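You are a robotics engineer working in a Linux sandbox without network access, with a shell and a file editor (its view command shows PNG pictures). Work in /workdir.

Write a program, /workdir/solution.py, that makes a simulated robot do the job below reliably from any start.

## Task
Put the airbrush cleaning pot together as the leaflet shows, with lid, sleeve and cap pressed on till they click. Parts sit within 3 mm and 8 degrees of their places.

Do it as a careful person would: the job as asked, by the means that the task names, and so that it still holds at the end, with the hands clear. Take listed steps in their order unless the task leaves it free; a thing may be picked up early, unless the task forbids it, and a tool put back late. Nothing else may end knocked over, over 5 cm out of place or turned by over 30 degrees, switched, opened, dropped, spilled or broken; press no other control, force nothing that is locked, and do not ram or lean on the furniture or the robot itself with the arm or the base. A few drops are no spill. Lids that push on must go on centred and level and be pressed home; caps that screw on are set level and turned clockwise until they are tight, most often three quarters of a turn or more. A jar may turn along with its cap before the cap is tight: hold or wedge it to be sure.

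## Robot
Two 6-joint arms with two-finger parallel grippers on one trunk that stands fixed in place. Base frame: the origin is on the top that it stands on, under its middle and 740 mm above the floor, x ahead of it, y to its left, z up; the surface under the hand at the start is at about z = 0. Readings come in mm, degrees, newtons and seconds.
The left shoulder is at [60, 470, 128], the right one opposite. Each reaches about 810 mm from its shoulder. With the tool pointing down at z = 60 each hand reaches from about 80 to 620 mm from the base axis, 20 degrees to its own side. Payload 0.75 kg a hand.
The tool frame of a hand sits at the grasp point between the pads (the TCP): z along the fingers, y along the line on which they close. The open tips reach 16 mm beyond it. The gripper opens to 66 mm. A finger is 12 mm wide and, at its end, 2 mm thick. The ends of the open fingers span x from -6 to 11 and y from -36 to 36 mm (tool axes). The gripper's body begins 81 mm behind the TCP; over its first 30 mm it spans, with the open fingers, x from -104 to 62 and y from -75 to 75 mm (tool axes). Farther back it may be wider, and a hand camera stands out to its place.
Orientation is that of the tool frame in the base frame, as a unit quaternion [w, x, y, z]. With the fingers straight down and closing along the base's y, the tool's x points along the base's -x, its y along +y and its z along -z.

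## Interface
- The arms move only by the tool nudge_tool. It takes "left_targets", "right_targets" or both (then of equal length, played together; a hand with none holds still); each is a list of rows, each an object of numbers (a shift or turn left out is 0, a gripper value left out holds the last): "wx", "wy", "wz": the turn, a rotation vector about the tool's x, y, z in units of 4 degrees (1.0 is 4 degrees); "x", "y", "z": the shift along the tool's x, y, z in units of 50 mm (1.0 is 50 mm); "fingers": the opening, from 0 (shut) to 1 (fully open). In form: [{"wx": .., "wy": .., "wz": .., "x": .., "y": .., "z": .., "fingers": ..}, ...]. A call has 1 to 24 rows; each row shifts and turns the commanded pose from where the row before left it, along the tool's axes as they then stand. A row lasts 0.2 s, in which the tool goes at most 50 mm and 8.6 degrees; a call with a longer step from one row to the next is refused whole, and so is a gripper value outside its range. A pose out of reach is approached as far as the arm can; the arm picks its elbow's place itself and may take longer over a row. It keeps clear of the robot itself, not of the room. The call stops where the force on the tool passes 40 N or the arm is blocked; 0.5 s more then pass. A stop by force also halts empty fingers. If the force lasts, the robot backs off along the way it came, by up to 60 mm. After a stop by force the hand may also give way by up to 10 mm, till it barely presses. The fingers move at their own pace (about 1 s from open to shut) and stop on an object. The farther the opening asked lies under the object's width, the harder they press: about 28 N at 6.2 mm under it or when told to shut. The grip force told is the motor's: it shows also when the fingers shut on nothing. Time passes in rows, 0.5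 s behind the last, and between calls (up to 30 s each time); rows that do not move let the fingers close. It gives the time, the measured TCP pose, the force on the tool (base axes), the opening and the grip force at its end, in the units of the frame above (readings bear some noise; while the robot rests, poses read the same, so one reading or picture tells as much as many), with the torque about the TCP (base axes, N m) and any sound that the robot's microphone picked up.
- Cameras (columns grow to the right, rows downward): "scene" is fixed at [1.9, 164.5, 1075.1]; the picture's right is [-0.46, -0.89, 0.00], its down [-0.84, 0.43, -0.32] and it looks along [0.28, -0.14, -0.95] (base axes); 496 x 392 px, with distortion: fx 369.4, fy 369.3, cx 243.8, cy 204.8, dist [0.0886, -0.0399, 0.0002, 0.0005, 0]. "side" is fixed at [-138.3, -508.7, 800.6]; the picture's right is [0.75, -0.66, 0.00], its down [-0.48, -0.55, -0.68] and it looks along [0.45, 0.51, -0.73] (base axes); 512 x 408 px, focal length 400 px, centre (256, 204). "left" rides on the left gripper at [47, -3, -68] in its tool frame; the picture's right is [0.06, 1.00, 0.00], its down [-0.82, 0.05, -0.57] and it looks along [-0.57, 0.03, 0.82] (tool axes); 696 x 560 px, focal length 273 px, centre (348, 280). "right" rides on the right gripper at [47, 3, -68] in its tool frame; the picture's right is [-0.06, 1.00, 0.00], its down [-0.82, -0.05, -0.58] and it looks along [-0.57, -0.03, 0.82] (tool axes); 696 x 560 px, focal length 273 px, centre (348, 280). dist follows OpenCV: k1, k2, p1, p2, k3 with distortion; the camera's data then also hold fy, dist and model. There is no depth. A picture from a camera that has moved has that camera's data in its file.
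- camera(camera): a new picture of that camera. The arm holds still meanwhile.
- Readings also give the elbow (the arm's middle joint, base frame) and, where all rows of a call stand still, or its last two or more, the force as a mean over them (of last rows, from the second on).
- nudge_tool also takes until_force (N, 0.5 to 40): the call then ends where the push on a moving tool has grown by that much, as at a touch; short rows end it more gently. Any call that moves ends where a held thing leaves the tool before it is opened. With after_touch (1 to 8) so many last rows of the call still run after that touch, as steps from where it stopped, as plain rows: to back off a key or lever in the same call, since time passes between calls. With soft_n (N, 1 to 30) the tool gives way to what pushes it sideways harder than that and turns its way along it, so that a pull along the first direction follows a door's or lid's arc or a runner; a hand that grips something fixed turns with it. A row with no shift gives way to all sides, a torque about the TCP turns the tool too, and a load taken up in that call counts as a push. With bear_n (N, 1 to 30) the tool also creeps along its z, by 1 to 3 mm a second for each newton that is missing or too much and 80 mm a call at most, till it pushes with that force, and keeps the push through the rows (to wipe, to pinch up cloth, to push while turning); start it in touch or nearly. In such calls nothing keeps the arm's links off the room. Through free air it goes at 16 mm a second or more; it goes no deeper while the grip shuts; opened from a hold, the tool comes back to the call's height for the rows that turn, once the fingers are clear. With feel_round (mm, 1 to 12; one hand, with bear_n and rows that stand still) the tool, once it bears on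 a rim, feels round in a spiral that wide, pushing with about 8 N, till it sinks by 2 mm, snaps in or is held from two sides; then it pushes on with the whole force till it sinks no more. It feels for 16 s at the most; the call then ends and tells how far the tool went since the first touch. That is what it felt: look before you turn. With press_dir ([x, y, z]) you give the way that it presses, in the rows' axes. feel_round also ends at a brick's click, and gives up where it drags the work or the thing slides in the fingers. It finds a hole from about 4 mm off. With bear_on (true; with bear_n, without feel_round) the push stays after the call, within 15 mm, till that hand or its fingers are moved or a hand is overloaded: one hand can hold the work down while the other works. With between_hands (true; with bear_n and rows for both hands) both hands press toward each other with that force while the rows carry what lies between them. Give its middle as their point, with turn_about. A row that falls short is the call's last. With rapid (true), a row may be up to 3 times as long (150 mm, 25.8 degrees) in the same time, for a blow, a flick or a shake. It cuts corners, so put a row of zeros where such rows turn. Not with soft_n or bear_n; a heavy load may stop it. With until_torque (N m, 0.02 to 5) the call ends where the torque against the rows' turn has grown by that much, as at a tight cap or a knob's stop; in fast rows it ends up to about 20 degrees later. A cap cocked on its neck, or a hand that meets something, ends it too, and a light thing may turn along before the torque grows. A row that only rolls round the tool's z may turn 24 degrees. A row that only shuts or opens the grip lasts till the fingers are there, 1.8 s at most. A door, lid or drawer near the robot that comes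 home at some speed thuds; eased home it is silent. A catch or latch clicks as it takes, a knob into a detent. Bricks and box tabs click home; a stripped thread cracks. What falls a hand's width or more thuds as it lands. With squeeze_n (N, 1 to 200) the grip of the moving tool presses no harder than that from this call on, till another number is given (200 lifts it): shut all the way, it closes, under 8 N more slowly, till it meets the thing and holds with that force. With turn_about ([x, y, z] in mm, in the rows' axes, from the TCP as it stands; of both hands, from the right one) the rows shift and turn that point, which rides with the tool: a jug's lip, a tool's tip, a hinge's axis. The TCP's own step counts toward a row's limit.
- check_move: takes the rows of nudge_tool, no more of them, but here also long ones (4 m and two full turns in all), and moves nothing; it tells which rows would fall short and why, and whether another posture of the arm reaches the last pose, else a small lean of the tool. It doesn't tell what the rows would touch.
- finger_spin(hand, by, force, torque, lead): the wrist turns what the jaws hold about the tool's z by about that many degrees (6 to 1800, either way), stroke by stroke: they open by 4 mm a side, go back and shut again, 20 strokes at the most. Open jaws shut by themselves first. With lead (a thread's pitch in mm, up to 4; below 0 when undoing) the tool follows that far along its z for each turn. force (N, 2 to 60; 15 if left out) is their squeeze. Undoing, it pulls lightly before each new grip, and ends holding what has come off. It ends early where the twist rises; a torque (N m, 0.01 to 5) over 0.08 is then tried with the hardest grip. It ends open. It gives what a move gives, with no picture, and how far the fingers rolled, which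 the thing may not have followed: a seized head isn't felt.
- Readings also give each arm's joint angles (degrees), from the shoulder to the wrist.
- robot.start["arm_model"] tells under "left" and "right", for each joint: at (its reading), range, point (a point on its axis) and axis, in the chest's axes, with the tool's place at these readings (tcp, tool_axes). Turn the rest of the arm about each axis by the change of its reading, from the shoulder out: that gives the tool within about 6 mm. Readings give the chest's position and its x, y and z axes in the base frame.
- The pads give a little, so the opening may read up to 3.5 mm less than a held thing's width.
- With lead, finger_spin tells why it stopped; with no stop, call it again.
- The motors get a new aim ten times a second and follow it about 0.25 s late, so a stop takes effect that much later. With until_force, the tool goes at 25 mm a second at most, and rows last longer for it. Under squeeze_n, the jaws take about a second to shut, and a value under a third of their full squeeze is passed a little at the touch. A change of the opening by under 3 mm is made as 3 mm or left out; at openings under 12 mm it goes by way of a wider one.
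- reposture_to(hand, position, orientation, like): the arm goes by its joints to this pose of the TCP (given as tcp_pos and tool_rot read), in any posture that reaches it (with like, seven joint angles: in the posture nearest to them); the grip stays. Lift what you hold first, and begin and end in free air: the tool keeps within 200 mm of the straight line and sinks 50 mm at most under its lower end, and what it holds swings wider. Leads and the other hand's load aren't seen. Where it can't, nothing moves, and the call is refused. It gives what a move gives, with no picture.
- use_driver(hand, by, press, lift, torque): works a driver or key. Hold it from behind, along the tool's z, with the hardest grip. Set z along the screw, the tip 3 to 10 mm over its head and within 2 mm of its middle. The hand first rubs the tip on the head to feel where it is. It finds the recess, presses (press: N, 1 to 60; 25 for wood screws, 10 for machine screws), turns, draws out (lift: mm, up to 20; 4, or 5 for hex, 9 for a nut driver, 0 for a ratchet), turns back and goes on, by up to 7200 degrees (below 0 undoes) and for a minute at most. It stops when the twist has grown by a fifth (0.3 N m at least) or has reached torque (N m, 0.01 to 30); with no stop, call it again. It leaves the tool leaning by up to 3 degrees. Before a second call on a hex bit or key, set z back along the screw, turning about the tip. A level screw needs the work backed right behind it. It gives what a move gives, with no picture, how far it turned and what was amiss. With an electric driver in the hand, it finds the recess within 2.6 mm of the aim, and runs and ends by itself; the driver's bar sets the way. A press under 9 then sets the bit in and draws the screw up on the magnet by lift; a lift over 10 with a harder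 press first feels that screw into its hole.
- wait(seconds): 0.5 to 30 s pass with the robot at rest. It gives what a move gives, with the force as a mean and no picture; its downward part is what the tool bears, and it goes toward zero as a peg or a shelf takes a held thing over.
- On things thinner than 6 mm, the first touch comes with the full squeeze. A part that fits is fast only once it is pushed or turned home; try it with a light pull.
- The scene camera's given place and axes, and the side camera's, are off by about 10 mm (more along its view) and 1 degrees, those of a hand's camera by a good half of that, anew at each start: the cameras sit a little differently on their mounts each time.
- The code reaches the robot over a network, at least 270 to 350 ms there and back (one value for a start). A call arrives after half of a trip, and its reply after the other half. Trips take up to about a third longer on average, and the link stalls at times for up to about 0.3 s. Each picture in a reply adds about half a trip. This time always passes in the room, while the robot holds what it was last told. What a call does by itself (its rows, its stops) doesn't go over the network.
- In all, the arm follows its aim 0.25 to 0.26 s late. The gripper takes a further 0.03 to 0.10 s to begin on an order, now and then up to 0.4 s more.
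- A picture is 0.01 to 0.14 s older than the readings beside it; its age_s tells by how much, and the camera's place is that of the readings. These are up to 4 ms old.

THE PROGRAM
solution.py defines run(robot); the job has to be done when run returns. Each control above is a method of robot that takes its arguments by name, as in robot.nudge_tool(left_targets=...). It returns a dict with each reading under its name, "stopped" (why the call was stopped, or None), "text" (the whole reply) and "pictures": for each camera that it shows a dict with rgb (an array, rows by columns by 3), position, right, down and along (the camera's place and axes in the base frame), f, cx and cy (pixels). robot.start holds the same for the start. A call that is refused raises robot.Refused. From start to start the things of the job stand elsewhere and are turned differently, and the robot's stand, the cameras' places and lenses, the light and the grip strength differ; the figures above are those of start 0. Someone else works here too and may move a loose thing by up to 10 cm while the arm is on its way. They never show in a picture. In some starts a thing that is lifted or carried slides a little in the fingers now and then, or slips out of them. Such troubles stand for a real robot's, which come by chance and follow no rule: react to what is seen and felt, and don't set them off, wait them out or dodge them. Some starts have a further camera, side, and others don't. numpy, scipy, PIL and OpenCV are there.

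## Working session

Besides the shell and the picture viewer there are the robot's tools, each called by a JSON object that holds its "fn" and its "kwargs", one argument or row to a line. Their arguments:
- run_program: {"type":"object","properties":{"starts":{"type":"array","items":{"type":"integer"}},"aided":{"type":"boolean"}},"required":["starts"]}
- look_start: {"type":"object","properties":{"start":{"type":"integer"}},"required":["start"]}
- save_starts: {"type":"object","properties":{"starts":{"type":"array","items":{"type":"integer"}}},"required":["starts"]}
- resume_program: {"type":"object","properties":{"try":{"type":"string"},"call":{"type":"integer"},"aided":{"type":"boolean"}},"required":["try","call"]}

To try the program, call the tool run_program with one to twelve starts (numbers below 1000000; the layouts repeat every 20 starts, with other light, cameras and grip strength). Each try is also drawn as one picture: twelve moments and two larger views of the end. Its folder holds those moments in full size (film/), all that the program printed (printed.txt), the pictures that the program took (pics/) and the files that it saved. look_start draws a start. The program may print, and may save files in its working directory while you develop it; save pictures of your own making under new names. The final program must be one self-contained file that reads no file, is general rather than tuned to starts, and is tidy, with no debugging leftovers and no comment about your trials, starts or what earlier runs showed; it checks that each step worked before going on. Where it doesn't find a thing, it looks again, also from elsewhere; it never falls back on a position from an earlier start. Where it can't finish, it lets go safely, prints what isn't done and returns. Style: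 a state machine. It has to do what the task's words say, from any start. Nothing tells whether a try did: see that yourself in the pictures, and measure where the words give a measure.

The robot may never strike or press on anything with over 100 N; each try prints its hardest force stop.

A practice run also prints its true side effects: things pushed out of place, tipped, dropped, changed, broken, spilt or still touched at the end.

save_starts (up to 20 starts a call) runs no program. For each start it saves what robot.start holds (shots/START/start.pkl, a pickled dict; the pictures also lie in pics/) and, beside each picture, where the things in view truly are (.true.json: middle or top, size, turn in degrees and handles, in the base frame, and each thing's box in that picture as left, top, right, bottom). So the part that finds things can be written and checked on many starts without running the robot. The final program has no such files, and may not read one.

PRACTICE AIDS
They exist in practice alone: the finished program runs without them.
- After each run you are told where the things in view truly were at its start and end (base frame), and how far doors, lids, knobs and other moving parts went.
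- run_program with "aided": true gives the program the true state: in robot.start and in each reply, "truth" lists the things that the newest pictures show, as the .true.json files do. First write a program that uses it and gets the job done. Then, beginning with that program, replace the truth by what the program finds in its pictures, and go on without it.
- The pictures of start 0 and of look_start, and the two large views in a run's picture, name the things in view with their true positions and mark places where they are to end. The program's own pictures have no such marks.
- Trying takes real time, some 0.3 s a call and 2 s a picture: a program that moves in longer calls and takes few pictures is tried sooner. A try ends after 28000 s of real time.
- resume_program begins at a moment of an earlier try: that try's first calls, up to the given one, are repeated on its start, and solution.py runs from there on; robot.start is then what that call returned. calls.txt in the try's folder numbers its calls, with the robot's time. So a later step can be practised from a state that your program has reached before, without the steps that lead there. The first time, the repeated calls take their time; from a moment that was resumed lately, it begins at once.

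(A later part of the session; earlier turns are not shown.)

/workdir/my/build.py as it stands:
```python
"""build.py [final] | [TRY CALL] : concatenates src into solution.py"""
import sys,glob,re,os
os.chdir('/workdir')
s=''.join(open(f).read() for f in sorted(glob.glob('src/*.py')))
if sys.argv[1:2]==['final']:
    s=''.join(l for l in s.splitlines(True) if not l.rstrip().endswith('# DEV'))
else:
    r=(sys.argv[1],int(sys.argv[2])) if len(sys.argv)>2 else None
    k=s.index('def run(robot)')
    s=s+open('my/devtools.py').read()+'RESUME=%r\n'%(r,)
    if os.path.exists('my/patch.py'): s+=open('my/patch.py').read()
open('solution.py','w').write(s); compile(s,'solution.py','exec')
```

```bash
cd /workdir; cat src/h_planning.py
```

```text
# ---------------------------------------------------------------------------- planning

def hand_points(rig, opening):
    """Points on the hand in tool axes, and the room that each one needs round it."""
    cuts = finger_cuts(opening)
    fingers = np.concatenate([np.linspace(cuts[:, index], cuts[:, index + 1], count, endpoint=False)
                              for index, count in enumerate((7, 2, 2, 2))])
    fingers = np.concatenate([fingers, (fingers[..., :2, :] + fingers[..., 2:, :]) / 2], -2).reshape(-1, 3)
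    camera = rig.mount()[:3, 3]
    boxes = [((-30, 20, 4), (-76, 76, 11), (-100, -74, 2)),
             ((-112, -30, 5), (-25, 25, 4), (-138, -92, 2)),
             ((camera[0] - 9, camera[0] + 9, 2), (camera[1] - 9, camera[1] + 9, 2), (camera[2] - 16, camera[2] + 2, 2)),
             ((20, 62, 3), (-12, 12, 2), (-111, -84, 2)),
             ((-35, 35, 2), (-30, 30, 2), (-225, -115, 5))]
    points = np.vstack([fingers] + [list(itertools.product(*(np.linspace(*span) for span in box))) for box in boxes])
    return points, 1.2 + 0.055 * (FINGERTIPS[2] - points[:, 2])


def leeway(chain, joints):
    """How far postures are from a joint's end, from a stretched elbow and from a straight wrist."""
    return np.minimum(joints - chain.low, chain.high - joints).min(-1), joints[..., 2] - chain.crook, joints[..., 4]


def strain(chain, joints):
    """How awkward postures are."""
    margin, bend, wrist = leeway(chain, joints)
    cost = (np.maximum(60 - bend, 0) / 18) ** 2 + (np.maximum(36 - wrist, 0) / 11) ** 2
    cost += (np.maximum(25 - margin, 0) / 12) ** 2 + (joints[..., 3] / 90) ** 2 + (joints[..., 5] / 200) ** 2
    return np.where((margin > 6) & (bend > 22) & (wrist > 14) & (np.abs(joints[..., 3]) < 135), cost, np.inf)


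class Room:
    """All that the arms have to keep clear of."""

    MARGIN, HALF_WIDTH = 18.0, 600.0
    PEG, PEG_PLACE = Round([(6, 0), (6, 11)]), np.array([-69, -130, 0])

    def __init__(self, board, arms):
        self.board, self.arms, self.places = board, arms, {}

    def other(self, arm):
        return self.arms[1 - self.arms.index(arm)]

    def others(self, *without):
        """The opaque parts, with their poses."""
        return [(part, place) for part, place in self.places.items() if part not in without + (JAR,)]

    def move_pot(self, lid, joined):
        """Gives the lid a new pose, and takes along what is joined to it."""
        change = lid @ inverse(self.places[LID])
        for part in {JAR, *joined}:
            self.places[part] = change @ self.places[part]
        self.places[LID] = lid

    def distance(self, points, arm, without=()):
        """About how far points are from the top, the walls, the leaflet, the trunk, the parts and the other arm."""
        distance = np.min([points[:, 2] - BOARD_Z * (self.board.beyond(points) < 10),
                           self.PEG.distance(apply(inverse(self.board.frame), points) - self.PEG_PLACE),
                           self.board.before_leaflet(points), self.HALF_WIDTH - np.abs(points[:, 1]),
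                           np.hypot(points[:, 0], points[:, 1]) - 55], 0)
        for part, place in self.places.items():
            if part not in without:
                near = np.abs(points - apply(place, part.middle)).max(1) < part.radius + part.height / 2 + 40
                distance[near] = np.minimum(distance[near], part.distance(apply(inverse(place), points[near])))
        other = self.other(arm)
        if other in without:
            return distance
        elbow, wrist, tool = other.chain.links(other.joints)
        balls = [(apply(tool, EZ * -15), 55), (apply(tool, np.array([-15, 0, -100])), 115)]
        for centre, radius in balls + [(centre, 65) for centre in np.linspace(wrist, elbow, 4)]:
            distance = np.minimum(distance, size(points - centre) - radius)
        return distance

    def clearance(self, arm, joints, opening, without=(), load=None):
        """The room to spare in each of these postures; load is a part with its pose in the hand."""
        points, room = hand_points(arm.rig, opening)
        if load:
            carried = apply(load[1], load[0].skin[::3])
            points, room = np.vstack([points, carried]), np.r_[room, np.full(len(carried), 6.0)]
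        elbow, wrist, _ = arm.chain.links(joints, arm.rig.values[:13])
        points = np.concatenate([apply(arm.rig.tool(joints), points), np.linspace(wrist, elbow, 6, axis=1),
                                 arm.chain.corner(joints)[:, None]], 1)
        distance = self.distance(points.reshape(-1, 3), arm, without).reshape(points.shape[:2])
        return (distance - np.r_[room, np.full(6, 50), 25]).min(1)

    def costs(self, arm, tools, opening, without=()):
        """How ill each pose suits the arm; infinite if it is out of reach or touches something."""
        joints = arm.rig.joints(tools)
        costs = strain(arm.chain, joints)
        corners = apply(tools, hand_points(arm.rig, opening)[0][::9])
        costs[corners[..., 2].min(-1) < 1] = np.inf
        for offset in (inverse(tool) @ tools for tool in arm.shunned):
            costs += 3 * (size(offset[:, :3, 3]) < 60) * (size(turn_of(offset[:, :3, :3])) < 25)
        open_ = np.isfinite(costs)
        if open_.any():
            spare = self.clearance(arm, joints[open_], opening, without)
            costs[open_] += np.where(spare > 0, 1.5 / (1 + spare), np.inf)
        return costs

    def route(self, arm, target, load=None):
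        """Joint readings that lead to a pose: straight, or up, across in a bow, and down; None if no way is free."""
        rig, start = arm.rig, arm.tool
        best, best_spare = None, -np.inf
        bows = [np.zeros(3), 50 * EX, 70 * arm.way * EY, 50 * EZ, 100 * EX, -50 * EX, 100 * EZ]
        for bow, rise in itertools.product(bows, (-np.inf, -40, 0, 25, 50, 80, 120)):
            level = max(start[2, 3], target[2, 3]) + rise
            up, down = (self.upward(rig, end, level) for end in (start, target))
            across = self.level_way(rig, up[-1], down[-1], bow)
            rising, crossing, sinking = (self.clearance(arm, leg, arm.opening, load=load) for leg in (up, across, down))
            wanted = np.full(len(across), self.MARGIN)
            for end, spare in ((start, rising[0]), (target, sinking[0])):
                away = np.array([np.dot(gap(tool, end), (1, 2)) for tool in rig.tool(across)])
                wanted = np.minimum(wanted, min(spare, self.MARGIN) + 0.15 * away)
            ease = self.ease(rig, across)
            spare = min((crossing - wanted).min(), 2 * (ease.min() - min(ease[0], ease[-1], 0)),
                        *(leg.min() - min(leg[0], 2) for leg in (rising, sinking)))
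            if spare > best_spare:
                best, best_spare = [*up[4::4], *across[::4], *down[::-4]], spare
            if spare > -1:
                break
        if best_spare < -12:
            arm.shunned.append(target)
            return None
        steps = zip(best, [arm.joints] + best)
        return [joints for joints, before in steps if np.abs(joints - before).max() > 0.01] or best[-1:]

    @staticmethod
    def ease(rig, joints):
        """Above zero for postures that the arm can pass through."""
        return np.min(np.transpose(leeway(rig.chain, joints)) - (4, 14, 8), -1)

    def upward(self, rig, tool, level):
        """Nine postures that lift the tool to a level, or as far toward it as the arm goes."""
        for rise in np.linspace(max(level - tool[2, 3], 0), 0, 7):
            joints = rig.joints(shifted(tool, np.linspace(0, EZ * rise, 9)))
            if self.ease(rig, joints).min() > 0:
                break
        return joints

    @staticmethod
    def level_way(rig, first, last, bow):
        """Postures from one to another, by the joints, but with this bow in place of the sag that they give."""
        tools = rig.tool(np.linspace(first, last, 9))
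        length = sum(max(np.array(gap(*pair)) / (33, 6.4)) for pair in zip(tools, tools[1:])) + size(bow) / 33
        shares = np.linspace(0, 1, 4 * int(length + 1) + 1)[:, None]
        joints = first + shares * (last - first)
        tools = rig.tool(joints)
        sag = np.maximum(np.linspace(tools[0, 2, 3], tools[-1, 2, 3], len(joints)) - tools[:, 2, 3], 0)
        joints[:, :3] = rig.joints(shifted(tools, sag[:, None] * EZ + np.sin(np.pi * shares) * bow))[:, :3]
        return joints

    def viewpoint(self, arms, point, distance, lean=0.0, unlike=(), through=()):
        """An arm and a pose from which its camera shows a point well, from another side than the given views."""
        azimuths, leans = np.meshgrid(np.arange(0, 360, 15), np.arange(-30, 60, 10))
        aimed = pose(point, hand_axes(azimuths.ravel(), leans.ravel()))
        options = []
        for arm, farther in itertools.product(arms, (0, 40, 90, 150)):
            tools = aimed @ pose((-8, 0, 68 - distance - farther))
            eyes = (tools @ arm.rig.mount())[:, :3, 3]
            costs = self.costs(arm, tools, OPEN + 24) + ((leans.ravel() - lean) / 20) ** 2 + farther / 30
            costs += np.abs(arm.rig.joints(tools) - arm.joints).max(1) / 150
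            for view in unlike:
                apart = angle_between(eyes - point, view.camera[:3, 3] - point)
                costs += 5 * np.cos(np.radians(apart)) ** 2 + 6 * np.exp(-(apart / 20) ** 2)
            lines = np.linspace(point, eyes, 25, axis=1)[:, 4:]
            other = self.other(arm)
            for part, place in [*self.places.items(), (Hand(other.opening), other.tool)]:
                costs += 6 * (part.distance(apply(inverse(place), lines)).min(1) < 4) * (part not in through)
            options.append((costs.min(), arm, tools[costs.argmin()]))
        cost, arm, tool = min(options, key=lambda option: option[0])
        if np.isinf(cost):
            raise Trouble("no arm can look there")
        return arm, tool

    def free_spots(self, part):
        """Up to three places on the board, well apart, with the most room round them for a part."""
        spots = apply(self.board.frame, level_grid((0, 0), self.board.HALF - part.radius - 25, 15, 0).reshape(-1, 3))
        taken = [(apply(self.board.frame, self.PEG_PLACE), 6)]
        taken += [(apply(place, other.middle), max(other.radius, other.height / 2))
                  for other, place in self.places.items() if other is not part]
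        room = np.min([size((spots - middle)[:, :2]) - radius for middle, radius in taken], 0).clip(0, 110)
        worth = np.where(room > part.radius + 25, room - size(spots[:, :2] - (290, 0)) / 6, -np.inf)
        chosen = []
        while len(chosen) < 3 and np.isfinite(worth.max()):
            chosen.append(spots[worth.argmax()])
            worth[size(spots - chosen[-1]) < 130] = -np.inf
        return chosen

    def press_pose(self, part, top, opening):
        """An arm, a pose in which it presses on a point of a part, and the point of its tool that does so."""
        azimuths = heading(self.places[part][:3, 0]) + np.arange(0, 360, 180 if part is REST else 10)
        azimuths, leans = (grid.ravel() for grid in np.meshgrid(azimuths, (0, 8, -8, 15, -15, 22, -22, 30)))
        tips = FINGERTIPS + 4 * np.sign(leans)[:, None] * EX
        tools = pose(top, hand_axes(azimuths, leans)) @ pose(-tips)
        options = []
        for arm in self.arms:
            costs = self.costs(arm, tools, opening, (part, JAR, LID, *self.arms))
            costs += self.costs(arm, shifted(tools, EZ * 35), OPEN, self.arms)
            costs += (leans / 10) ** 2 + np.abs(arm.rig.joints(tools) - arm.joints).max(1) / 100
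            options.append((costs.min(), arm, tools[costs.argmin()], tips[costs.argmin()]))
        cost, *choice = min(options, key=lambda option: option[0])
        if np.isinf(cost):
            raise Trouble(f"no arm can press on the {part.name}")
        return choice


@dataclass
class Handling:
    """How a part is held, and how it goes into its seat."""

    base: Part          # what it is fitted to
    seat: tuple         # where it comes to sit, in the base's axes
    entry: float        # how far above that it meets the seat's rim
    clear: float        # from how far above that on it is free of everything
    grip: float         # the height on its axis at which the fingers take it
    width: float        # its width there
    pinched: float      # its width in the grip
    opening: float      # the fingers' opening on the way to it and from it
    squeeze: float      # the force of the grip, N
    coax: float         # the most force with which it is pushed over the rim, N
    stops: tuple        # the tilts at which it may be laid down on the way
    press: tuple        # the height at which it is pressed home, and the fingers' opening for that
    soft: bool = False  # whether the grip flattens it
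    clicks: bool = False

    def grasp(self, azimuth, lean, depth):
        """The tool's pose in the part's axes, with the fingertips that far past the axis."""
        return pose(EZ * self.grip, hand_axes(azimuth, lean)) @ pose(np.multiply.outer(depth, EZ) - FINGERTIPS)


STEPS = {LID: Handling(JAR, (0, 0, 80), 10, 10, 20.2, 30.8, 30.5, 44, 28, 10, (0,), (LID_TOP, 0), clicks=True),
         SLEEVE: Handling(LID, (HOLE_X, 0, LID_TOP - 9), 9, 9, 18, 18.8, 18, 32, 16, 14, (90,), (27, 12), True, True),
         REST: Handling(LID, (SOCKET_X, 0, LID_TOP), 14, 14, 26, 11.4, 11, 28, 28, 18, (90,), (71.5, 19)),
         FELT: Handling(LID, (0, 0, LID_TOP), 11, 11, 18, 24.2, 15.5, 34, 10, 10, (0, 90), (20, 8), soft=True),
         CAP: Handling(LID, (0, 0, LID_TOP), 11, 20, 14, 38.7, 37, 51, 24, 18, (0, 90), (24, 0), clicks=True)}


class Plan:
    """The arm that takes a part from one pose to another, with its grasp and the tool's pose at the goal."""

    LEANS = np.array([0, 10, 20, 28, 35, 42, 48, 54, 60, 66, -12, -25, -50, -58, 78, 90, 105, 120, 135, 150])
    DEPTHS = np.array([5, 2.5, 0.5, -1.5])

    def __init__(self, room, part, place, goals, extra=0.0):
        """Goals are poses of the part that would all do, each at its extra cost.

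        A round part's axes are spun so that the fingers close along its y.
        """
        self.room, self.part, self.origin, self.aside = room, part, place, False
        step, self.cost = STEPS[part], np.inf
        azimuths = np.arange(0, 360, 180 if part is REST else 10)
        for arm, lean in itertools.product(room.arms, self.LEANS):
            for depth in self.DEPTHS:
                grasps = step.grasp(azimuths, lean, depth)
                picks = place @ grasps
                costs = (picks[:, 2, 1] / 0.12) ** 2 + (lean / 28) ** 2 + (5 - depth) / 3
                costs += (lean < 0) * (12 if part is REST else 2)
                costs[(picks[:, 2, 2] > -0.6) | (costs > self.cost)] = np.inf
                useful = np.flatnonzero(np.isfinite(costs))
                if not len(useful):
                    break
                costs = costs[useful] + room.costs(arm, picks[useful], step.opening, room.arms)
                before = self.cost
                for grasp, cost in self.choices(part, grasps[useful], costs):
                    total = cost + extra + self.arrival(arm, goals @ grasp)
                    if total.min() < self.cost:
                        self.cost, self.arm, self.grasp, self.goal = total.min(), arm, grasp, goals[total.argmin()]
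                if self.cost < before:
                    break
        if np.isfinite(self.cost) and not part.symmetry:
            spin = pose(axes=about(2, heading(self.grasp[:3, 1]) - 90))
            self.origin, self.goal, self.grasp = place @ spin, self.goal @ spin, inverse(spin) @ self.grasp

    def arrival(self, arm, tools):
        """How ill each pose suits the arm for lowering the part to it, and for letting go there."""
        step, without = STEPS[self.part], (self.part, *self.room.arms)
        stages = ((10, step.pinched), (0, step.pinched), (0, step.opening))
        return np.max([self.room.costs(arm, shifted(tools, EZ * rise), opening, without)
                       for rise, opening in stages], 0)

    @staticmethod
    def choices(part, grasps, costs):
        """The grasps worth trying at the goal: for a round part one is as good there as another."""
        order = np.argsort(costs)[:12 if part.symmetry else 1]
        return [(grasps[index], costs[index]) for index in order if np.isfinite(costs[index])]

    def turn_back(self):
        """Gives the goal up for a free place on the board or, failing that, for the place that the part came from."""
        room, part, step = self.room, self.part, STEPS[self.part]
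        self.arm.shunned.append(self.goal @ self.grasp)
        choices = itertools.product(room.free_spots(part), range(0, 360, 30), step.stops, (0, 180))
        stops = [part.lying(spot, yaw, tilt) @ pose(axes=about(2, spin)) for spot, yaw, tilt, spin in choices]
        costs = room.costs(self.arm, np.array(stops + [self.origin]) @ self.grasp, step.opening, room.arms)
        costs[-1] = 30
        self.goal, self.aside = (stops + [self.origin])[costs.argmin()], True


def make_plan(room, part, seats):
    """A plan that takes the part to its seat or, if no grasp does, to a place on the board from which one does."""
    origin = room.places[part]
    plan = Plan(room, part, origin, seats)
    if plan.cost < 16:
        return plan
    stops, onward = [], []
    for spot, tilt in itertools.product(room.free_spots(part), STEPS[part].stops):
        for yaw in range(0, 360, 30) if tilt or part.symmetry else [0]:
            room.places[part] = stop = part.lying(spot, yaw, tilt)
            cost = Plan(room, part, stop, seats).cost
            if np.isfinite(cost):
                spins = [0] if part.symmetry else np.arange(0, 360, 10)
                stops += list(stop @ pose(axes=about(2, spins)))
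                onward += [cost + 4] * len(spins)
    room.places[part] = origin
    if stops:
        relay = Plan(room, part, origin, np.array(stops), np.array(onward))
        relay.aside = True
        plan = relay if relay.cost < plan.cost + 4 else plan
    return plan
```

```bash
cd /workdir; sed -n 1,330p src/i_job.py
```

```text
# ---------------------------------------------------------------------------- looking and reaching

# Places over the board's middle (x, y toward the arm's side, z), azimuth, lean and roll of the first pictures.
SURVEY = np.array([(0, 230, 200, 40, -10, 0), (-20, 190, 145, -20, -22, 8), (40, 130, 150, 55, 15, -10),
                   (-40, 70, 150, -35, 10, 0), (20, 10, 190, 0, 25, 12), (-10, -20, 160, 35, 40, 0),
                   (30, 110, 200, 10, -6, -10)])
# Places, in the board's axes, that are looked at in turn for a thing that is missing.
SWEEP = [(0, 0), (0, 220), (0, -220), (-170, 130), (-170, -130), (40, 420), (40, -420), (130, 120), (130, -120)]
ON_JAR = (3, 3, 1.0, 0.6, 0.6, 3)
SHIFTED = (2, 2, 1.0, 0.1, 0.1, 0.2)
IN_SEAT = (0.7, 0.7, 4, 3, 3, 3)


class Worker:
    """Knows where the things are and what is in the hand, and keeps that up to date."""

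    def __init__(self, robot):
        self.link = Link(robot)
        self.arms = [Arm(self.link, side) for side in SIDES]
        self.room = self.part = self.plan = self.held = None
        self.done, self.lost, self.fallen, self.placed, self.landings = [], {}, set(), False, 0

    @property
    def pot(self):
        """The part by which the pot is known."""
        return LID if self.done or self.placed else JAR

    def lid(self):
        """The shape by which the lid on the jar is known, and the parts that may hide it."""
        places = self.room.places
        if REST not in self.done:
            return LID, self.room.others(LID)
        members = [(part, inverse(places[LID]) @ places[part]) for part in self.done]
        return Assembly(LID, members), self.room.others(*self.done)

    @staticmethod
    def on_jar(place):
        return place[2, 3] > JAR.height * 2 / 3

    def free_arms(self):
        return [arm for arm in self.arms if self.held is None or arm is not self.plan.arm]

    def move(self, arm, target):
        """Takes a hand, with what it holds, to a pose by a free way."""
        load = None if arm in self.free_arms() else (self.part, self.held)
        path = self.room.route(arm, target, load)
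        if not path:
            raise Trouble(f"the {arm.side} arm has no free way")
        arm.follow(path, 0.7 if load else 1.0, pause=2)

    def park(self, *arms):
        """Draws hands back to their own sides, high over the bench."""
        for arm in arms:
            target = pose((260, 410 * arm.way, 260), hand_axes(-20 * arm.way))
            if gap(arm.tool, target)[0] < 30:
                continue
            if self.room:
                self.move(arm, target)
            else:
                arm.line(shifted(arm.tool, EZ * max(0, 260 - arm.tool[2, 3])))
                arm.follow([arm.rig.joints(target)])

    def look_round(self, arm, middle, rise):
        """Takes pictures of the board from many postures, and finds from them how the camera sits on the hand."""
        readings, pictures = [], []
        for x, y, z, azimuth, lean, roll in SURVEY:
            place = np.array([middle[0] + x, middle[1] + arm.way * y, z + rise])
            axes = hand_axes(heading(place - arm.chain.shoulder) + arm.way * azimuth, lean) @ about(0, arm.way * roll)
            arm.follow([arm.rig.joints(pose(place, axes))], pause=2)
            readings.append(read_pose(self.link.reply, arm.side))
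            pictures.append(self.link.picture(arm.side))
        self.park(arm)
        arm.rig.fit_readings(readings, pictures)
        views = [View(picture, arm.rig) for picture in pictures]
        arm.rig.gains *= balance(views)
        if not arm.rig.fit_fingers(views):
            raise Trouble(f"the {arm.side} camera does not show its fingers")
        return views

    def watch(self, point, distance, **wishes):
        """Brings a free hand's camera to bear on a point, and returns that arm."""
        for _ in range(5):
            arm, tool = self.room.viewpoint(self.free_arms(), point, distance, **wishes)
            if arm.opening < OPEN - 4:
                arm.fingers(OPEN)
            if path := self.room.route(arm, tool):
                log("watch", describe(arm, tool), size((tool @ arm.rig.mount())[:3, 3] - point))  # DEV
                arm.follow(path, pause=2)
                return arm
        raise Trouble("no camera can be brought there")

    def lose(self, part, place=None):
        """Notes that a thing has to be looked for.  The pot still counts as standing in the way."""
        self.lost[part] = apply(self.room.places[part] if place is None else place, part.middle)
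        if part is not self.pot:
            self.room.places.pop(part, None)

    def note(self, part, place):
        """Notes where a thing is."""
        self.lost.pop(part, None)
        if part is LID and part is self.pot:
            self.room.move_pot(place, self.done)
        else:
            self.room.places[part] = place

    def search(self, part, views, near, reach):
        """The best sighting of a thing within reach of a point.  One that has fallen may lie askew, and on the pot."""
        room, rise = self.room, STEPS[LID].seat[2]
        if part is LID and part is self.pot:
            return search(self.lid()[0], views, room.board, near, reach, rise=rise)
        fallen = part in self.fallen
        rises = (0, rise + LID_TOP * (part is not LID)) if fallen else (0,)
        return max(search(part, views, room.board, near, reach, room.others(part), rise, fallen) for rise in rises)

    def accept(self, part, seen):
        """Notes where a thing is, if the sighting shows it."""
        if seen.worth:
            self.note(part, seen.place)
        if seen.worth > 0.7 and not seen.askew:
            self.fallen.discard(part)
        return seen.worth > 0

    def spot(self, part, view):
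        """Sharpens a loose thing's pose from a close view.  If it is gone, it counts as lost."""
        before = self.room.places[part]
        seen = sighting(part, before, [view], ANY_WAY if part in self.fallen else STANDING, self.room.others(part), 8)
        if seen.worth < 0.85:
            seen.worth *= 1.05
            seen = max(seen, self.search(part, [view], before[:3, 3], 130))
        if seen.worth: show("spot", part, seen.place, [view], self.room.others(part), seen.worth, *gap(seen.place, before))  # DEV
        if not self.accept(part, seen):
            self.lose(part)

    def spot_jar(self):
        """Sharpens the jar's pose from above, where its whole rim shows."""
        self.spot(JAR, self.watch(apply(self.room.places[JAR], EZ * 70), 170, lean=10, through=(JAR,)).look())

    def locate(self, part):
        """Looks for a lost thing: twice where it was last, then all over the bench."""
        self.park(*self.arms)
        last, views = self.room.board.under(self.lost[part]), []
        for point in [last, last] + [apply(self.room.board.frame, np.r_[place, 0]) for place in SWEEP]:
            try:
                views.append(self.watch(point + EZ * 20, 250, unlike=views[-1:], through=(JAR,)).look())
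            except Trouble:
                continue
            if len(views) > 1 and self.accept(part, self.search(part, views[-3:], point, 200)) and part is JAR:
                self.spot_jar()
            if part not in self.lost:
                return
        raise Trouble(f"the {part.name} was not found", weight=4)

    def shape(self):
        """The held part's shape in the grip."""
        step = STEPS[self.part]
        return Squashed(self.part, min(1, (self.plan.arm.opening + 0.7) / step.width)) if step.soft else self.part

    def gripping(self):
        width = STEPS[self.part].width
        return 0.55 * width < self.plan.arm.opening < width + 3.5

    def note_slip(self):
        """The part has left the hand.  Over its seat it may have fallen in, elsewhere it has to be looked for."""
        place, goal = self.plan.arm.tool @ self.held, self.goal()
        self.held, self.placed = None, not self.plan.aside and size((place - goal)[:2, 3]) < 12
        if self.placed:
            self.room.places[self.part] = goal
        else:
            self.fallen.add(self.part)
            self.lose(self.part, place)

    def check_hold(self, views):
        """Updates the held part's pose in the hand; the first view is that hand's own."""
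        if not self.gripping():
            raise Trouble(f"the {self.part.name} is not in the hand")
        shape, tool, others = self.shape(), views[0].tool, self.room.others()
        spread = (1.5, 0.3, 1.5, 0.3, 4, 0.3) if self.part is REST else (1.5, 0.3, 1.5, 1, 4, 3)
        fits = [fit(shape, self.held, views, spread, others, tool, 5)]
        if fits[0][1] < 0.8:
            pivots = pose(FINGERTIPS, about(1, np.arange(-24, 25, 3))) @ pose(-FINGERTIPS)
            shifts = level_grid((0, 0), 9, 1.0, 0).reshape(-1, 3)[:, [0, 2, 1]] @ tool[:3, :3].T
            for place in Matcher(shape, views, others).best(tool @ pivots @ self.held, shifts, 3, 2):
                fits.append(fit(shape, inverse(tool) @ place, views, spread, others, tool, 4))
        held, share = max(fits, key=lambda found: found[1])
        for view in views: show("held", shape, tool @ held, [view], others, [round(f[1], 2) for f in fits], deviation(self.grasp0 @ held), self.plan.arm.opening, self.link.reply[self.plan.arm.side + "_grip_force"])  # DEV
        if share < 0.4:
            raise Trouble(f"the {self.part.name} does not show as it was gripped")
        self.held = held

    def check_pot(self, views, extra=()):
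        """Updates the pose of the lid, once it is on the jar, and of all that is joined to it."""
        before, (lid, others) = self.room.places[LID], self.lid()
        others += extra
        fits = [fit(lid, before, views, ON_JAR, others, reach=10)]
        if fits[0][1] < 0.8:
            turned = before @ pose(axes=about(2, np.arange(-20, 21, 4)))
            for place in Matcher(lid, views, others).best(turned, level_grid((0, 0), 15, 1.5, 0).reshape(-1, 3), 2):
                fits.append(fit(lid, place, views, ON_JAR, others))
        place, share = max(fits, key=lambda found: found[1])
        show("lid", lid, place, views, others, [round(f[1], 2) for f in fits], deviation(inverse(before) @ place))  # DEV
        if share < 0.55:
            self.lose(LID)
            raise Trouble("the pot is not where it was")
        self.note(LID, place)

    def measure(self):
        """Looks with both hands at the held part and its seat.  The lid, which both see, ties the views together."""
        arm, room = self.plan.arm, self.room
        arm.relax()
        views = own, side = arm.look(), room.other(arm).look()
        side.screens = [(Hand(arm.opening), own.tool)]
        if self.part is LID:
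            self.check_hold([own])
            lid, others = own.tool @ self.held, room.others()
        else:
            load = (self.shape(), own.tool @ self.held)
            self.check_pot(views, [load])
            others = room.others(LID) + [load]
            lid = fit(LID, room.places[LID], [own], SHIFTED, others, reach=5)[0]
            self.note(LID, lid)
        seen, share = fit(LID, lid, [side], (4, 4, 3, 0.6, 0.6, 0.6), others, reach=10)
        show("side", LID, seen, [side], others, share, deviation(inverse(lid) @ seen))  # DEV
        if share > 0.55:
            side.correct(lid @ inverse(seen))
        if self.part is not LID:
            self.check_hold(views if share > 0.55 else [own])
            return
        self.check_jar(side, others + [(LID, lid)])

    def check_jar(self, view, others):
        """Sees that the jar stands under the lid.  A view from the side tells only its shift to the left or right."""
        before = self.room.places[JAR]
        place, share = fit(JAR, before, [view], (4, 4, 1.5, 0.4, 0.4, 1), others)
        shift = (place - before)[:3, 3]
        across = unit(np.cross(EZ, view.camera[:3, 3] - before[:3, 3]))
        show("jar", JAR, place, [view], others, share, deviation(inverse(before) @ place), shift @ across)  # DEV
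        if share < 0.45 or size(shift) > 9 or abs(shift @ across) > 4:
            self.lose(JAR)
            raise Trouble("the jar is not where it was")
        if abs(shift @ across) > (0.8 if self.landings else 1.6):
            self.note(JAR, shifted(before, (shift @ across) * across))

    def seats(self):
        """The poses in which the part would be in its place.  The lid is turned as the leaflet shows it."""
        step = STEPS[self.part]
        base = self.room.places[step.base]
        if self.part is LID:
            return pose(base[:3, 3] + step.seat, self.room.board.frame[:3, :3] @ about(2, np.array([-90.0])))
        return base @ pose(step.seat, about(2, np.arange(0, 360, self.part.symmetry or 10.0)))

    def seat(self, part, like):
        """The part's pose in its place, turned as nearly as may be like the given one."""
        step = STEPS[part]
        base = self.room.places[step.base]
        spin = heading(like[:3, 0]) - heading(base[:3, 0])
        return base @ pose(step.seat, about(2, 180 * np.round(spin / 180) if part is REST else spin))

    def goal(self):
        """The pose that the held part is to come to."""
        plan = self.plan
        if plan.aside:
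            return plan.goal
        return self.seat(self.part, plan.goal if self.part is LID else plan.goal @ plan.grasp @ self.held)

    def tool_at(self, height, offset=(0, 0)):
        """The tool's pose that holds the part so high over its goal."""
        return shifted(self.goal(), np.r_[offset, height]) @ inverse(self.held)

    def height(self):
        """How high the held part is over its goal."""
        return (self.plan.arm.tool @ self.held)[2, 3] - self.goal()[2, 3]

    def floor(self):
        """How high over its seat the held part has to be let go, for the fingers to open above the rim."""
        if self.part is not FELT:
            return 0.0
        tips = apply(inverse(self.held), finger_cuts(self.plan.arm.opening)[:, 0].reshape(-1, 3))
        return np.clip(STEPS[FELT].entry + 3 - tips[:, 2].min(), 0, 5)

    def cocked(self):
        """Whether the held part is the lid, and has caught on one side of the jar's rim and tipped in the fingers."""
        if self.part is not LID:
            return False
        self.check_hold([self.plan.arm.look()])
        return angle_between((self.plan.arm.tool @ self.held)[:3, 2], EZ) > 3

    def sitting(self, part, view):
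        """A part's pose in the axes of its seat, as a view shows it; None if it is not in the seat at all."""
        room = self.room
        if part is not LID:
            self.check_pot([view])
            room.places[part] = self.seat(part, room.places[part])
        seat, others = self.seat(part, room.places[part]), room.others(part)
        spread = (3, 3, 3, 4, 4, 5) if part is LID else IN_SEAT
        fits = [fit(part, shifted(seat, EZ * rise), [view], spread, others, reach=6) for rise in (0, 4, 8)]
        place, share = max(fits, key=lambda found: found[1])
        miss = inverse(seat) @ place
        show("sits", part, place, [view], others, [round(f[1], 2) for f in fits], deviation(miss))  # DEV
        if share < 0.55 or angle_between(miss[:3, 2], EZ) > 7 or miss[2, 3] > STEPS[part].entry - 2:
            return None
        if part is LID:
            room.places[LID] = seat
            room.move_pot(seat @ pose(miss[:3, 3] * (1, 1, 0), about(2, heading(miss[:3, 0]))), self.done)
        return miss

    def examine(self, part):
        """Looks at a part in its seat, from up to three sides if need be, and tells how it sits."""
        views = []
        for _ in range(3):
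            top = apply(self.room.places[part], EZ * part.height * 0.8)
            views.append(self.watch(top, 150, lean=25, unlike=views, through=(part,)).look())
            miss = self.sitting(part, views[-1])
            if miss is not None:
                return miss
        return None


# ---------------------------------------------------------------------------- the job

class Job(Worker):
    """The state machine: each state is a method that returns the next one."""

    PATIENCE, MOST_PICKS, MOST_PRESSES = 14, 7, 6
    # How far over its seat a picture may put a part that is home.
    MOST_PROUD = 3.5
    # The forces with which a part is pressed, one after the other, until it clicks.
    PRESSES = [12, 18, 22, 26, 29, 32, 35, 38, 41, 44]
    # Where a part is aimed at its seat, from the seat's middle, each time that it has landed on the rim.
    AIMS = 2 * [(0, 0), (-0.5, 0), (-0.5, 0.5), (-0.5, 0), (0, 0.5),
                (-1, 0), (-0.5, -0.5), (0.5, 0), (-1, 0.5), (0, -0.5)]
```

```bash
cd /workdir; sed -n 330,622p src/i_job.py; cat my/sm.py; cat my/y10.py
```

```text
                (-1, 0), (-0.5, -0.5), (0.5, 0), (-1, 0.5), (0, -0.5)]

    def __init__(self, robot):
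        super().__init__(robot)
        self.troubles = self.picks = self.setbacks = self.presses = self.clicks = 0
        self.miss = None

    def work(self, state):
        """Goes from state to state; one that fails leads to recovery."""
        while state:
            checkpoint(self, state)  # DEV
            try:
                state = state()
            except (Trouble, ValueError, cv2.error) as trouble:
                log("TROUBLE", repr(trouble), "" if isinstance(trouble, Trouble) else traceback.format_exc())  # DEV
                print(f"{state.__name__}: {trouble}")
                self.troubles += getattr(trouble, "weight", 1)
                state = self.recover if self.troubles < self.PATIENCE + 8 else self.report

    def survey(self):
        """Calibrates the arms and cameras on the board, and finds the things on it."""
        self.park(*self.arms)
        scene = [View(self.link.picture("scene"))]
        balance(scene)
        middle = Board(scene).middle
        views = [view for arm in self.arms for view in self.look_round(arm, middle, 12 * (self.troubles % 4))]
        if not Calibration([arm.rig for arm in self.arms], middle).fit(views):
            raise Trouble("the pictures of the board do not agree")
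        self.room = Room(Board(views), self.arms)
        board = self.room.board
        for part in (JAR, *STEPS):
            sightings = (self.search(part, latest, board.middle, board.HALF + 60) for latest in (views, views[7:]))
            if not any(self.accept(part, seen) for seen in sightings):
                self.lost[part] = board.middle
        return self.find

    def find(self):
        """Finds the pot and the part that is due, if they are lost."""
        self.part = next((part for part in STEPS if part not in self.done), None)
        for part in (self.pot, self.part):
            if part in self.lost:
                self.locate(part)
        if self.held is not None:
            self.park(*self.free_arms())
            return self.carry
        return self.check if self.placed else self.approach if self.part else self.inspect

    def approach(self):
        """Plans the grasp, and looks at the part from just above it."""
        part, room = self.part, self.room
        if self.picks >= self.MOST_PICKS:
            return self.finish
        if part is LID and not self.on_jar(room.places[LID]):
            self.spot_jar()
        for _ in range(4):
            if self.pot in self.lost or part in self.lost:
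                return self.find
            self.plan = plan = make_plan(room, part, self.seats())
            if np.isinf(plan.cost):
                self.lose(part)
                raise Trouble(f"no grasp takes the {part.name} to its place", weight=3)
            before = room.places[part] = plan.origin
            log("plan", part.name, plan.arm.side, plan.cost, plan.aside, describe(plan.arm, before @ plan.grasp), describe(plan.arm, plan.goal @ plan.grasp))  # DEV
            self.park(room.other(plan.arm))
            self.move(plan.arm, shifted(before @ plan.grasp, EZ * 38))
            plan.arm.fingers(OPEN)
            self.spot(part, plan.arm.look())
            if part in room.places and max(gap(before, room.places[part])) < 6:
                return self.pick
        raise Trouble(f"the {part.name} does not stay where it is seen")

    def pick(self):
        """Grips the part, lifts it, and sees how it sits in the hand."""
        part, step, arm = self.part, STEPS[self.part], self.plan.arm
        place = self.plan.origin = self.room.places[part]
        target = place @ self.plan.grasp
        self.picks, self.setbacks, self.landings, self.clicks = self.picks + 1, 0, 0, self.link.clicks
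        arm.fingers(step.opening)
        arm.line(shifted(target, EZ * 14), 0.5)
        arm.settle(shifted(target, EZ * 14), within=(1.5, 1.5, 4))
        arm.line(shifted(target, EZ * 1.5), 0.3)
        miss = arm.settle(target, within=(1.2, 1.2, 1.2))
        if size(miss) < 4:
            arm.fingers(0, step.squeeze)
        log("grip", miss, arm.opening, self.link.reply[arm.side + "_grip_force"], arm.force)  # DEV
        if not self.gripping():
            arm.shunned.append(target)
            self.lose(part)
            raise Trouble(f"the fingers have missed the {part.name}")
        self.held = inverse(arm.tool) @ self.room.places.pop(part)
        self.held[1, 3] -= apply(self.held, EZ * step.grip)[1]
        self.grasp0 = inverse(self.held)  # DEV
        arm.line(shifted(arm.tool, EZ * 40), 0.4, pause=2)
        self.fallen.discard(part)
        if part is LID and self.on_jar(place):
            self.lose(JAR)
        self.check_hold([arm.look()])
        return self.find if JAR in self.lost else self.carry

    def carry(self):
        """Takes the part over its goal, and sees that it is still held and that the pot is still there."""
        arm = self.plan.arm
        self.move(arm, self.tool_at(30 if self.plan.aside else STEPS[self.part].clear + 26))
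        view = arm.look()
        self.check_hold([view])
        if self.plan.aside:
            return self.set_down
        if self.part is not LID:
            self.check_pot([view], [(self.shape(), view.tool @ self.held)])
        return self.aim

    def set_down(self):
        """Lays the part on the board, to take it again in another way."""
        arm = self.plan.arm
        arm.line(self.tool_at(6), 0.3)
        arm.lower(self.tool_at(0), self.held[:3, 3], 0)
        self.let_go(arm.tool @ self.held)
        self.note(self.part, self.plan.goal)
        return self.approach

    def aim(self):
        """Brings the other hand's camera up, and the part close over its seat."""
        step, arm = STEPS[self.part], self.plan.arm
        mouth = apply(self.goal(), EZ * (step.entry + 4))
        self.watch(mouth, 190 if self.part is LID else 150, lean=25, unlike=[arm], through=(LID, JAR))
        arm.line(self.tool_at(step.clear + 10), 0.3, pause=2)
        return self.insert

    def insert(self):
        """Lowers the part into its seat.  Where it lands on the rim, it is lifted to be measured again."""
        step, arm = STEPS[self.part], self.plan.arm
        where = lambda: deviation(inverse(self.goal()) @ arm.tool @ self.held)  # DEV
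        self.measure()
        foot, floor = self.held[:3, 3], self.floor()
        way = arm.rig.joints(shifted(self.tool_at(floor), np.arange(0, 13, 4)[:, None] * EZ))
        log("way", self.room.clearance(arm, way, arm.opening, self.arms))  # DEV
        if self.room.clearance(arm, way, arm.opening, self.arms).min() < -3:
            self.plan.turn_back()
            raise Trouble(f"the {self.part.name} sits so in the hand that the fingers would meet the pot")
        arm.lower(self.tool_at(floor, self.AIMS[self.landings]), foot, step.entry - floor)
        M = np.array(DEVS["trace"])[:, :3] + (*self.AIMS[self.landings], floor); k = np.argmax(M[:, 2] < step.entry + 0.5)  # DEV
        log("peck", self.AIMS[self.landings], floor, len(M), *M[max(k - 1, 0):k + 2], "end", where(), arm.force)  # DEV
        while max(3, floor + 1.4) < (height := self.height()) < step.entry + 0.1:
            arm.push(foot, range(6, step.coax + 1, 4), lambda: self.height() < height - 1.5)
            log("pushed", where(), arm.force)  # DEV
            if self.height() > height - 1.5:
                break
            arm.lower(shifted(arm.tool, EZ * (floor - self.height())), foot, step.entry - floor)
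            log("lowered", where(), arm.force)  # DEV
        if self.height() < step.entry - 4.5 and not self.cocked():
            return self.release
        arm.line(shifted(arm.tool, EZ * (step.clear + 10 - self.height())), 0.2, pause=2)
        self.landings += 1
        if self.landings < (3 if self.part is LID else len(self.AIMS)):
            return self.insert
        self.plan.turn_back()
        raise Trouble(f"the {self.part.name} does not go into its place")

    def let_go(self, place):
        """Opens the fingers and draws them away.  If something keeps them from opening, they rise a little first."""
        step, arm = STEPS[self.part], self.plan.arm
        for _ in range(4):
            gripped = arm.opening
            arm.relax()
            if arm.fingers(step.opening) and arm.opening > step.width + 2:
                break
            log("JAM", arm.opening)  # DEV
            arm.fingers(gripped, 5)
            arm.line(shifted(arm.tool, EZ * 3), 0.2)
        else:
            raise Trouble(f"the fingers do not come off the {self.part.name}")
        self.held, self.room.places[self.part] = None, place
        arm.line(arm.tool @ pose(EZ * -24), 0.5)
        arm.line(shifted(arm.tool, EZ * 25), 0.7)

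    def release(self):
        """Lets the part go in its seat.  The light pot has followed the hand sideways."""
        part, arm, room = self.part, self.plan.arm, self.room
        place, seat = arm.tool @ self.held, self.goal()
        drift = (place[:3, 3] - seat[:3, 3]) * (1, 1, 0)
        self.let_go(shifted(seat, drift))
        room.move_pot(shifted(room.places[LID], drift * (part is not LID)), self.done)
        self.placed = True
        self.park(room.other(arm))
        return self.check

    def check(self):
        """Sees how the part sits.  It has to be pressed if it stands proud, or has not clicked."""
        part = self.part
        self.miss = self.examine(part)
        truth(self)  # DEV
        if self.miss is None:
            self.placed, self.presses = False, 0
            self.fallen.add(part)
            self.lose(part)
            raise Trouble(f"the {part.name} does not sit in its place")
        proud, clicked = self.miss[2, 3], self.link.clicks > self.clicks
        fast = clicked if STEPS[part].clicks else (proud < 2 or self.presses > 0)
        if fast and proud < self.MOST_PROUD:
            return self.tick_off
        return self.press if self.presses < self.MOST_PRESSES else self.finish

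    def press_point(self):
        """Where the part is pressed, in its axes: in the middle; a cocked lid on its high side, off the fittings."""
        point, normal = EZ * STEPS[self.part].press[0], self.miss[:3, 2]
        if self.part is LID and angle_between(normal, EZ) > 2.5:
            side = heading(-normal)
            return point + about(2, np.copysign(np.clip(abs(side), 35, 145), side))[:, 0] * 35
        return point

    def press(self):
        """Presses the part home with the fingertips; one that clicks ever harder until it does."""
        part, step, room = self.part, STEPS[self.part], self.room
        point, opening = self.press_point(), step.press[1]
        proud = max((apply(self.miss, point) - point)[2], 0)
        arm, tool, tip = room.press_pose(part, apply(room.places[part], point), opening)
        log("press", arm.side, describe(arm, tool), point)  # DEV
        self.presses += 1
        self.park(room.other(arm))
        self.move(arm, shifted(tool, EZ * 35))
        arm.fingers(OPEN)
        self.sitting(part, arm.look())
        tool = shifted(tool, apply(room.places[part], point) - apply(tool, tip))
        arm.fingers(opening, 10)
        arm.line(shifted(tool, EZ * (proud + 12)), 0.3)
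        arm.lower(tool, tip, proud + 1)
        log("touch", apply(arm.tool, tip) - apply(tool, tip), arm.force)  # DEV
        if step.clicks:
            arm.push(tip, self.PRESSES[:self.presses + 6], lambda: self.link.clicks > self.clicks)
        else:
            home = apply(tool, tip)[2] + 0.5
            arm.push(tip, range(4, 4 + 3 * self.presses, 3), lambda: apply(arm.tool, tip)[2] < home)
        log("pressed", apply(arm.tool, tip) - apply(tool, tip), arm.force)  # DEV
        arm.line(shifted(tool, EZ * 35), 0.3)
        arm.shunned.append(tool)
        return self.check

    def tick_off(self):
        """Notes that the part is in its place."""
        print(f"the {self.part.name} is in its place")
        self.done.append(self.part)
        self.picks, self.presses, self.placed = 0, 0, False
        for arm in self.arms:
            arm.shunned.clear()
        return self.find

    def inspect(self):
        """Sees that the parts which the hands have worked beside still sit in their places."""
        for part in (SLEEVE, REST):
            miss = self.examine(part)
            if miss is None or miss[2, 3] > self.MOST_PROUD:
                self.done.remove(part)
                self.part, self.placed, self.clicks = part, True, self.link.clicks
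                return self.check
        return self.finish

    def recover(self):
        """After a step that has failed: sees what is still in the hand, and gets the hands clear."""
        self.link.call("wait", seconds=1.0)
        if not self.room:
            return self.survey if self.troubles < self.PATIENCE else self.finish
        if self.held is not None and not self.gripping():
            self.note_slip()
        self.setbacks += 1
        if self.held is not None and self.setbacks == 3:
            self.plan.turn_back()
        for arm in self.arms:
            if self.room.clearance(arm, arm.joints[None], arm.opening)[0] < 15 or arm not in self.free_arms():
                if arm in self.free_arms():
                    arm.fingers(arm.opening + 10)
                arm.line(shifted(arm.tool, EZ * 30), 0.4)
        return self.find if self.troubles < self.PATIENCE else self.finish

    def finish(self):
        """Lays down what is still in the hand, and draws the arms back."""
        if self.held is not None:
            self.plan.turn_back()
            self.park(*self.free_arms())
            self.move(self.plan.arm, self.tool_at(30))
            self.set_down()
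        self.park(*self.arms)
        return self.report

    def report(self):
        """The last state: tells what is not done."""
        left = [part.name for part in STEPS if part not in self.done]
        print("not done: " + ", ".join(left) if left else "the pot is put together")
        truth(self)  # DEV


def run(robot):
    job = Job(robot)
    job.work(job.survey)
"""sm.py RUNNO : one line for each try"""
import sys,glob,re
for r in sorted(glob.glob('/workdir/runs/%s_*'%sys.argv[1]),key=lambda r:int(r.split('start')[1])):
    L=open(r+'/log.txt').read().replace('np.float64','').splitlines()
    c=lambda s:''.join('%s%d '%(p[0],n) for p in ('lid','sleeve','rest','felt','cap') if (n:=sum(l.startswith('== %s %s'%(s,p)) for l in L))>(0 if s=='press' and p in('rest','felt') else 1))
    T=[l for l in L if 'TRUTH' in l]; z=[float(x) for x in re.findall(r', (-?[\d.]+)\] y',T[-1])] if T else []
    print(r.split('/')[-1],'OK ' if len(z)==5 and max(abs(a-b) for a,b in zip(z,(49,54,85,59,61)))<=1 else 'BAD %s'%z,'ins',c('insert'),'| pick',c('pick'),'| press',c('press'),'| check',c('check') if False else '', 'JAM'*any('JAM' in l for l in L))
    for l in L:
        if l.startswith('TROUBLE') or l.startswith('      call') and not l.endswith("None ['heard: snap']"): print('     ',l.strip()[:200])
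import glob,re,sys
for r in sorted(glob.glob('runs/%s_*'%sys.argv[2])):
    L=open(r+'/log.txt').read().splitlines(); st=None; o=''
    for l in L:
        if l.startswith('=='): st=l.split()[1:3]
        if st==['insert',sys.argv[1]]:
            if l.startswith('peck'): v=re.search(r'end \[([^\]]*)\]',l).group(1).split(); o+=' | %.1f'%float(v[2])
            if l.startswith(('pushed','lowered')): v=re.search(r'\[([^\]]*)\]',l).group(1).split(); o+=' %s%.1f'%(l[0],float(v[2]))
            if l.strip().startswith('push '): o+=' ^'
        if st==['check',sys.argv[1]] and ' sits ' in l and '=>' not in o: v=re.findall(r'\[([^\]]*)\]',l)[-1].split(); o+=' => z%.1f t%.1f'%(float(v[2]),(float(v[3])**2+float(v[4])**2)**.5)
    print(r[5:].replace('start',''),o)
```

```bash
cd /workdir; for r in runs/04[0-3]_*; do awk '/^== pick felt/{f=1} f&&/^grip/{print FILENAME, $0; f=0}' $r/log.txt; done | cut -c1-140 | head -60; cat my/z8.py; cat my/z10.py
```

```text
runs/040_start44/log.txt grip [-0.34 -0.07 -0.57] 19.1 4.8 [-0.7 -0.3  1. ]
runs/040_start47/log.txt grip [0.08 0.15 0.22] 18.0 7.8 [5.7 6.  9.9]
runs/040_start52/log.txt grip [-0.83 -0.46 -0.07] 19.3 5.3 [-4.6 -4.5  1.7]
runs/040_start53/log.txt grip [-0.03  0.33  0.72] 20.1 5.2 [ 8.   9.1 -0.5]
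runs/040_start54/log.txt grip [ 0.34 -0.37  1.  ] 20.0 5.8 [5.3 8.4 9.2]
runs/040_start55/log.txt grip [-0.24  0.02  0.72] 19.2 4.5 [-0.5 -1.7  4.7]
runs/040_start56/log.txt grip [ 0.25 -1.06 -0.06] 18.4 7.0 [ 1.2  3.9 -0.2]
runs/040_start57/log.txt grip [-0.07 -0.28  0.22] 17.1 7.4 [-2.3 -2.6  2.9]
runs/040_start58/log.txt grip [ 0.05 -0.82 -0.24] 17.8 8.8 [6.4 4.3 0.3]
runs/040_start59/log.txt grip [-0.    0.13 -0.9 ] 19.6 6.0 [2.7 4.4 7.2]
runs/040_start60/log.txt grip [-0.43 -0.42  0.01] 20.0 5.6 [6.2 8.2 0.2]
runs/040_start61/log.txt grip [-0.56 -0.16 -0.55] 19.6 6.3 [-5.  -9.2  1.1]
runs/041_start54/log.txt grip [ 0.09 -0.11 -1.06] 19.5 5.3 [-0.5 -2.9  4.1]
runs/041_start62/log.txt grip [ 0.91 -0.43  0.17] 19.7 5.5 [-5.1 -6.2  2.2]
runs/041_start63/log.txt grip [ 0.2  -0.43  0.75] 17.0 7.6 [-2.7  2.   3. ]
runs/041_start64/log.txt grip [-0.31  0.04 -0.35] 19.5 4.5 [2.7 2.5 6.1]
runs/041_start65/log.txt grip [-0.44  0.8   0.38] 18.3 6.0 [-0.9 -0.8  6.3]
runs/041_start66/log.txt grip [ 0.61 -0.07  0.51] 17.2 6.9 [-0.1 -0.1  0.9]
runs/041_start67/log.txt grip [-0.3  -0.69  0.59] 18.1 5.7 [ 3.7  5.2 -1.2]
runs/041_start68/log.txt grip [-0.52 -0.23  0.08] 19.9 5.7 [7.5 8.9 1. ]
runs/041_start69/log.txt grip [-0.31 -0.31  0.29] 16.7 7.9 [1.7 7.4 0.1]
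runs/041_start70/log.txt grip [0.23 0.02 0.88] 16.5 6.1 [-2.4  2.8  0.4]
runs/041_start71/log.txt grip [-0.23 -1.03 -0.37] 17.8 8.5 [ 0.8 -2.4  5.6]
runs/041_start72/log.txt grip [ 0.51 -0.79  0.22] 19.5 5.2 [2.3 3.1 1. ]
runs/042_start73/log.txt grip [ 0.02 -0.96  0.51] 18.5 7.6 [1.6 2.5 6.7]
runs/042_start74/log.txt grip [ 0.35 -0.46 -0.44] 19.4 5.4 [-4.8 -7.7  2.5]
runs/042_start75/log.txt grip [-0.43 -0.63 -0.33] 18.8 8.3 [ 3.7  5.7 10.8]
runs/042_start76/log.txt grip [0.07 0.45 0.7 ] 17.3 7.0 [-1.8 -5.9  1.9]
runs/042_start77/log.txt grip [ 0.69 -0.    0.93] 19.4 5.0 [ 7.8  6.8 -0.2]
runs/042_start78/log.txt grip [-0.45 -0.78 -0.72] 17.6 8.1 [ 6.4  4.6 -0.7]
runs/042_start79/log.txt grip [0.33 0.57 0.69] 19.8 5.9 [ -4.9 -10.9   0.3]
runs/042_start80/log.txt grip [0.14 0.59 0.03] 19.8 6.8 [-2.7 -4.5  3.4]
runs/042_start81/log.txt grip [-0.42  0.41  0.84] 19.7 5.1 [ 4.2  8.4 -0.3]
runs/042_start82/log.txt grip [ 0.08 -0.47  0.33] 19.8 4.4 [-2.7 -3.   5.1]
runs/042_start83/log.txt grip [-0.58 -0.39  0.26] 17.1 8.0 [-0.7  2.1  0.7]
runs/042_start84/log.txt grip [-0.08  0.04 -0.48] 16.9 6.2 [1.3 0.4 0.4]
runs/043_start5005/log.txt grip [-0.19 -0.04 -0.56] 20.2 7.0 [2.8 4.  8.1]
runs/043_start5106/log.txt grip [-0.88 -0.24  0.18] 16.6 8.3 [8.7 6.3 0.2]
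runs/043_start5207/log.txt grip [ 0.07 -0.15 -0.63] 18.3 8.1 [-0.3 -0.9  4.2]
runs/043_start5308/log.txt grip [-0.23  0.29 -0.4 ] 19.9 5.0 [-0.6 -2.3  6. ]
runs/043_start5409/log.txt grip [0.81 0.36 0.68] 16.6 8.7 [ 0.4  4.8 -0.5]
runs/043_start5510/log.txt grip [-0.1   0.72  0.65] 17.6 8.1 [-1.1  1.2  5. ]
runs/043_start5611/log.txt grip [ 0.4   0.18 -0.68] 19.7 5.9 [-1.2 -1.8  4.6]
runs/043_start5712/log.txt grip [-0.06 -0.43  0.05] 19.2 5.7 [ 0.3 -2.   3.1]
runs/043_start5813/log.txt grip [0.66 0.39 0.54] 21.0 5.6 [ 7.5  9.5 -0.3]
runs/043_start5914/log.txt grip [-0.04  0.17  1.15] 19.0 4.6 [ -8.  -14.8   1. ]
runs/043_start6015/log.txt grip [-0.32  0.69 -0.14] 16.8 7.7 [-3.1 -5.1  1.1]
runs/043_start6116/log.txt grip [0.15 0.26 0.47] 17.3 8.4 [ 2.   4.4 -0.2]
"""model clearance of the real grasp on the way down, in finished runs"""
exec(open('my/lv.py').read())
import glob,sys,re,collections
res=collections.defaultdict(list)
for r in sorted(glob.glob('runs/04[0-3]_*')):
    for m in re.finditer(r'== release (\w+) call (\d+)',open(r+'/log.txt').read()):
        job,name=devload(f'{r}/k{m[2]}.pkl'); arm=job.plan.arm
        T=np.array([job.tool_at(job.floor()+h) for h in (0,4,8,12)])
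        res[m[1]].append((round(float(job.room.clearance(arm,arm.rig.joints(T),arm.opening,job.arms).min()),1),arm.opening,r[5:]))
for k,v in res.items(): v.sort(); print(k,v[:5],'median',v[len(v)//2][0],'openings',min(x[1] for x in v),max(x[1] for x in v))
"""new planner against the old one, at the approach checkpoints"""
exec(open('my/lv.py').read())
import glob,sys,re,time
for r in sorted(glob.glob('runs/04[23]_*'))[int(sys.argv[1])::2]:
    L=open(r+'/log.txt').read(); out=[]
    for name in ('lid','sleeve','rest','felt','cap'):
        k=re.search(r'== approach %s call (\d+)'%name,L)[1]; old=re.search(r'plan %s (\w)\w+ ([\d.]+) (\w+)'%name,L)
        job,_=devload(f'{r}/k{k}.pkl'); part=job.part=[p for p in STEPS if p.name==name][0]
        if part not in job.room.places: continue
        p=make_plan(job.room,part,job.seats())
        if np.isinf(p.cost): out.append(name[0]+' NONE'); continue
        T=shifted(p.goal@p.grasp,np.arange(0,30,2)[:,None]*EZ)
        c=job.room.clearance(p.arm,p.arm.rig.joints(T),STEPS[part].pinched,(part,*job.arms)).min()
        out.append('%s %s%.1f%s>%s%.1f%s cl%.1f'%(name[0],old[1],float(old[2]),'*'*(old[3]=='True'),p.arm.side[0],p.cost,'*'*p.aside,c))
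    print(r[5:],' | '.join(out),flush=True)
```

```bash
cd /workdir; ls my/patch.py 2>&1; python my/build.py; md5sum solution.py
```

```text
ls: cannot access 'my/patch.py': No such file or directory
cbfd675c0f7a52bfadb0ae86e063d59e  solution.py
```

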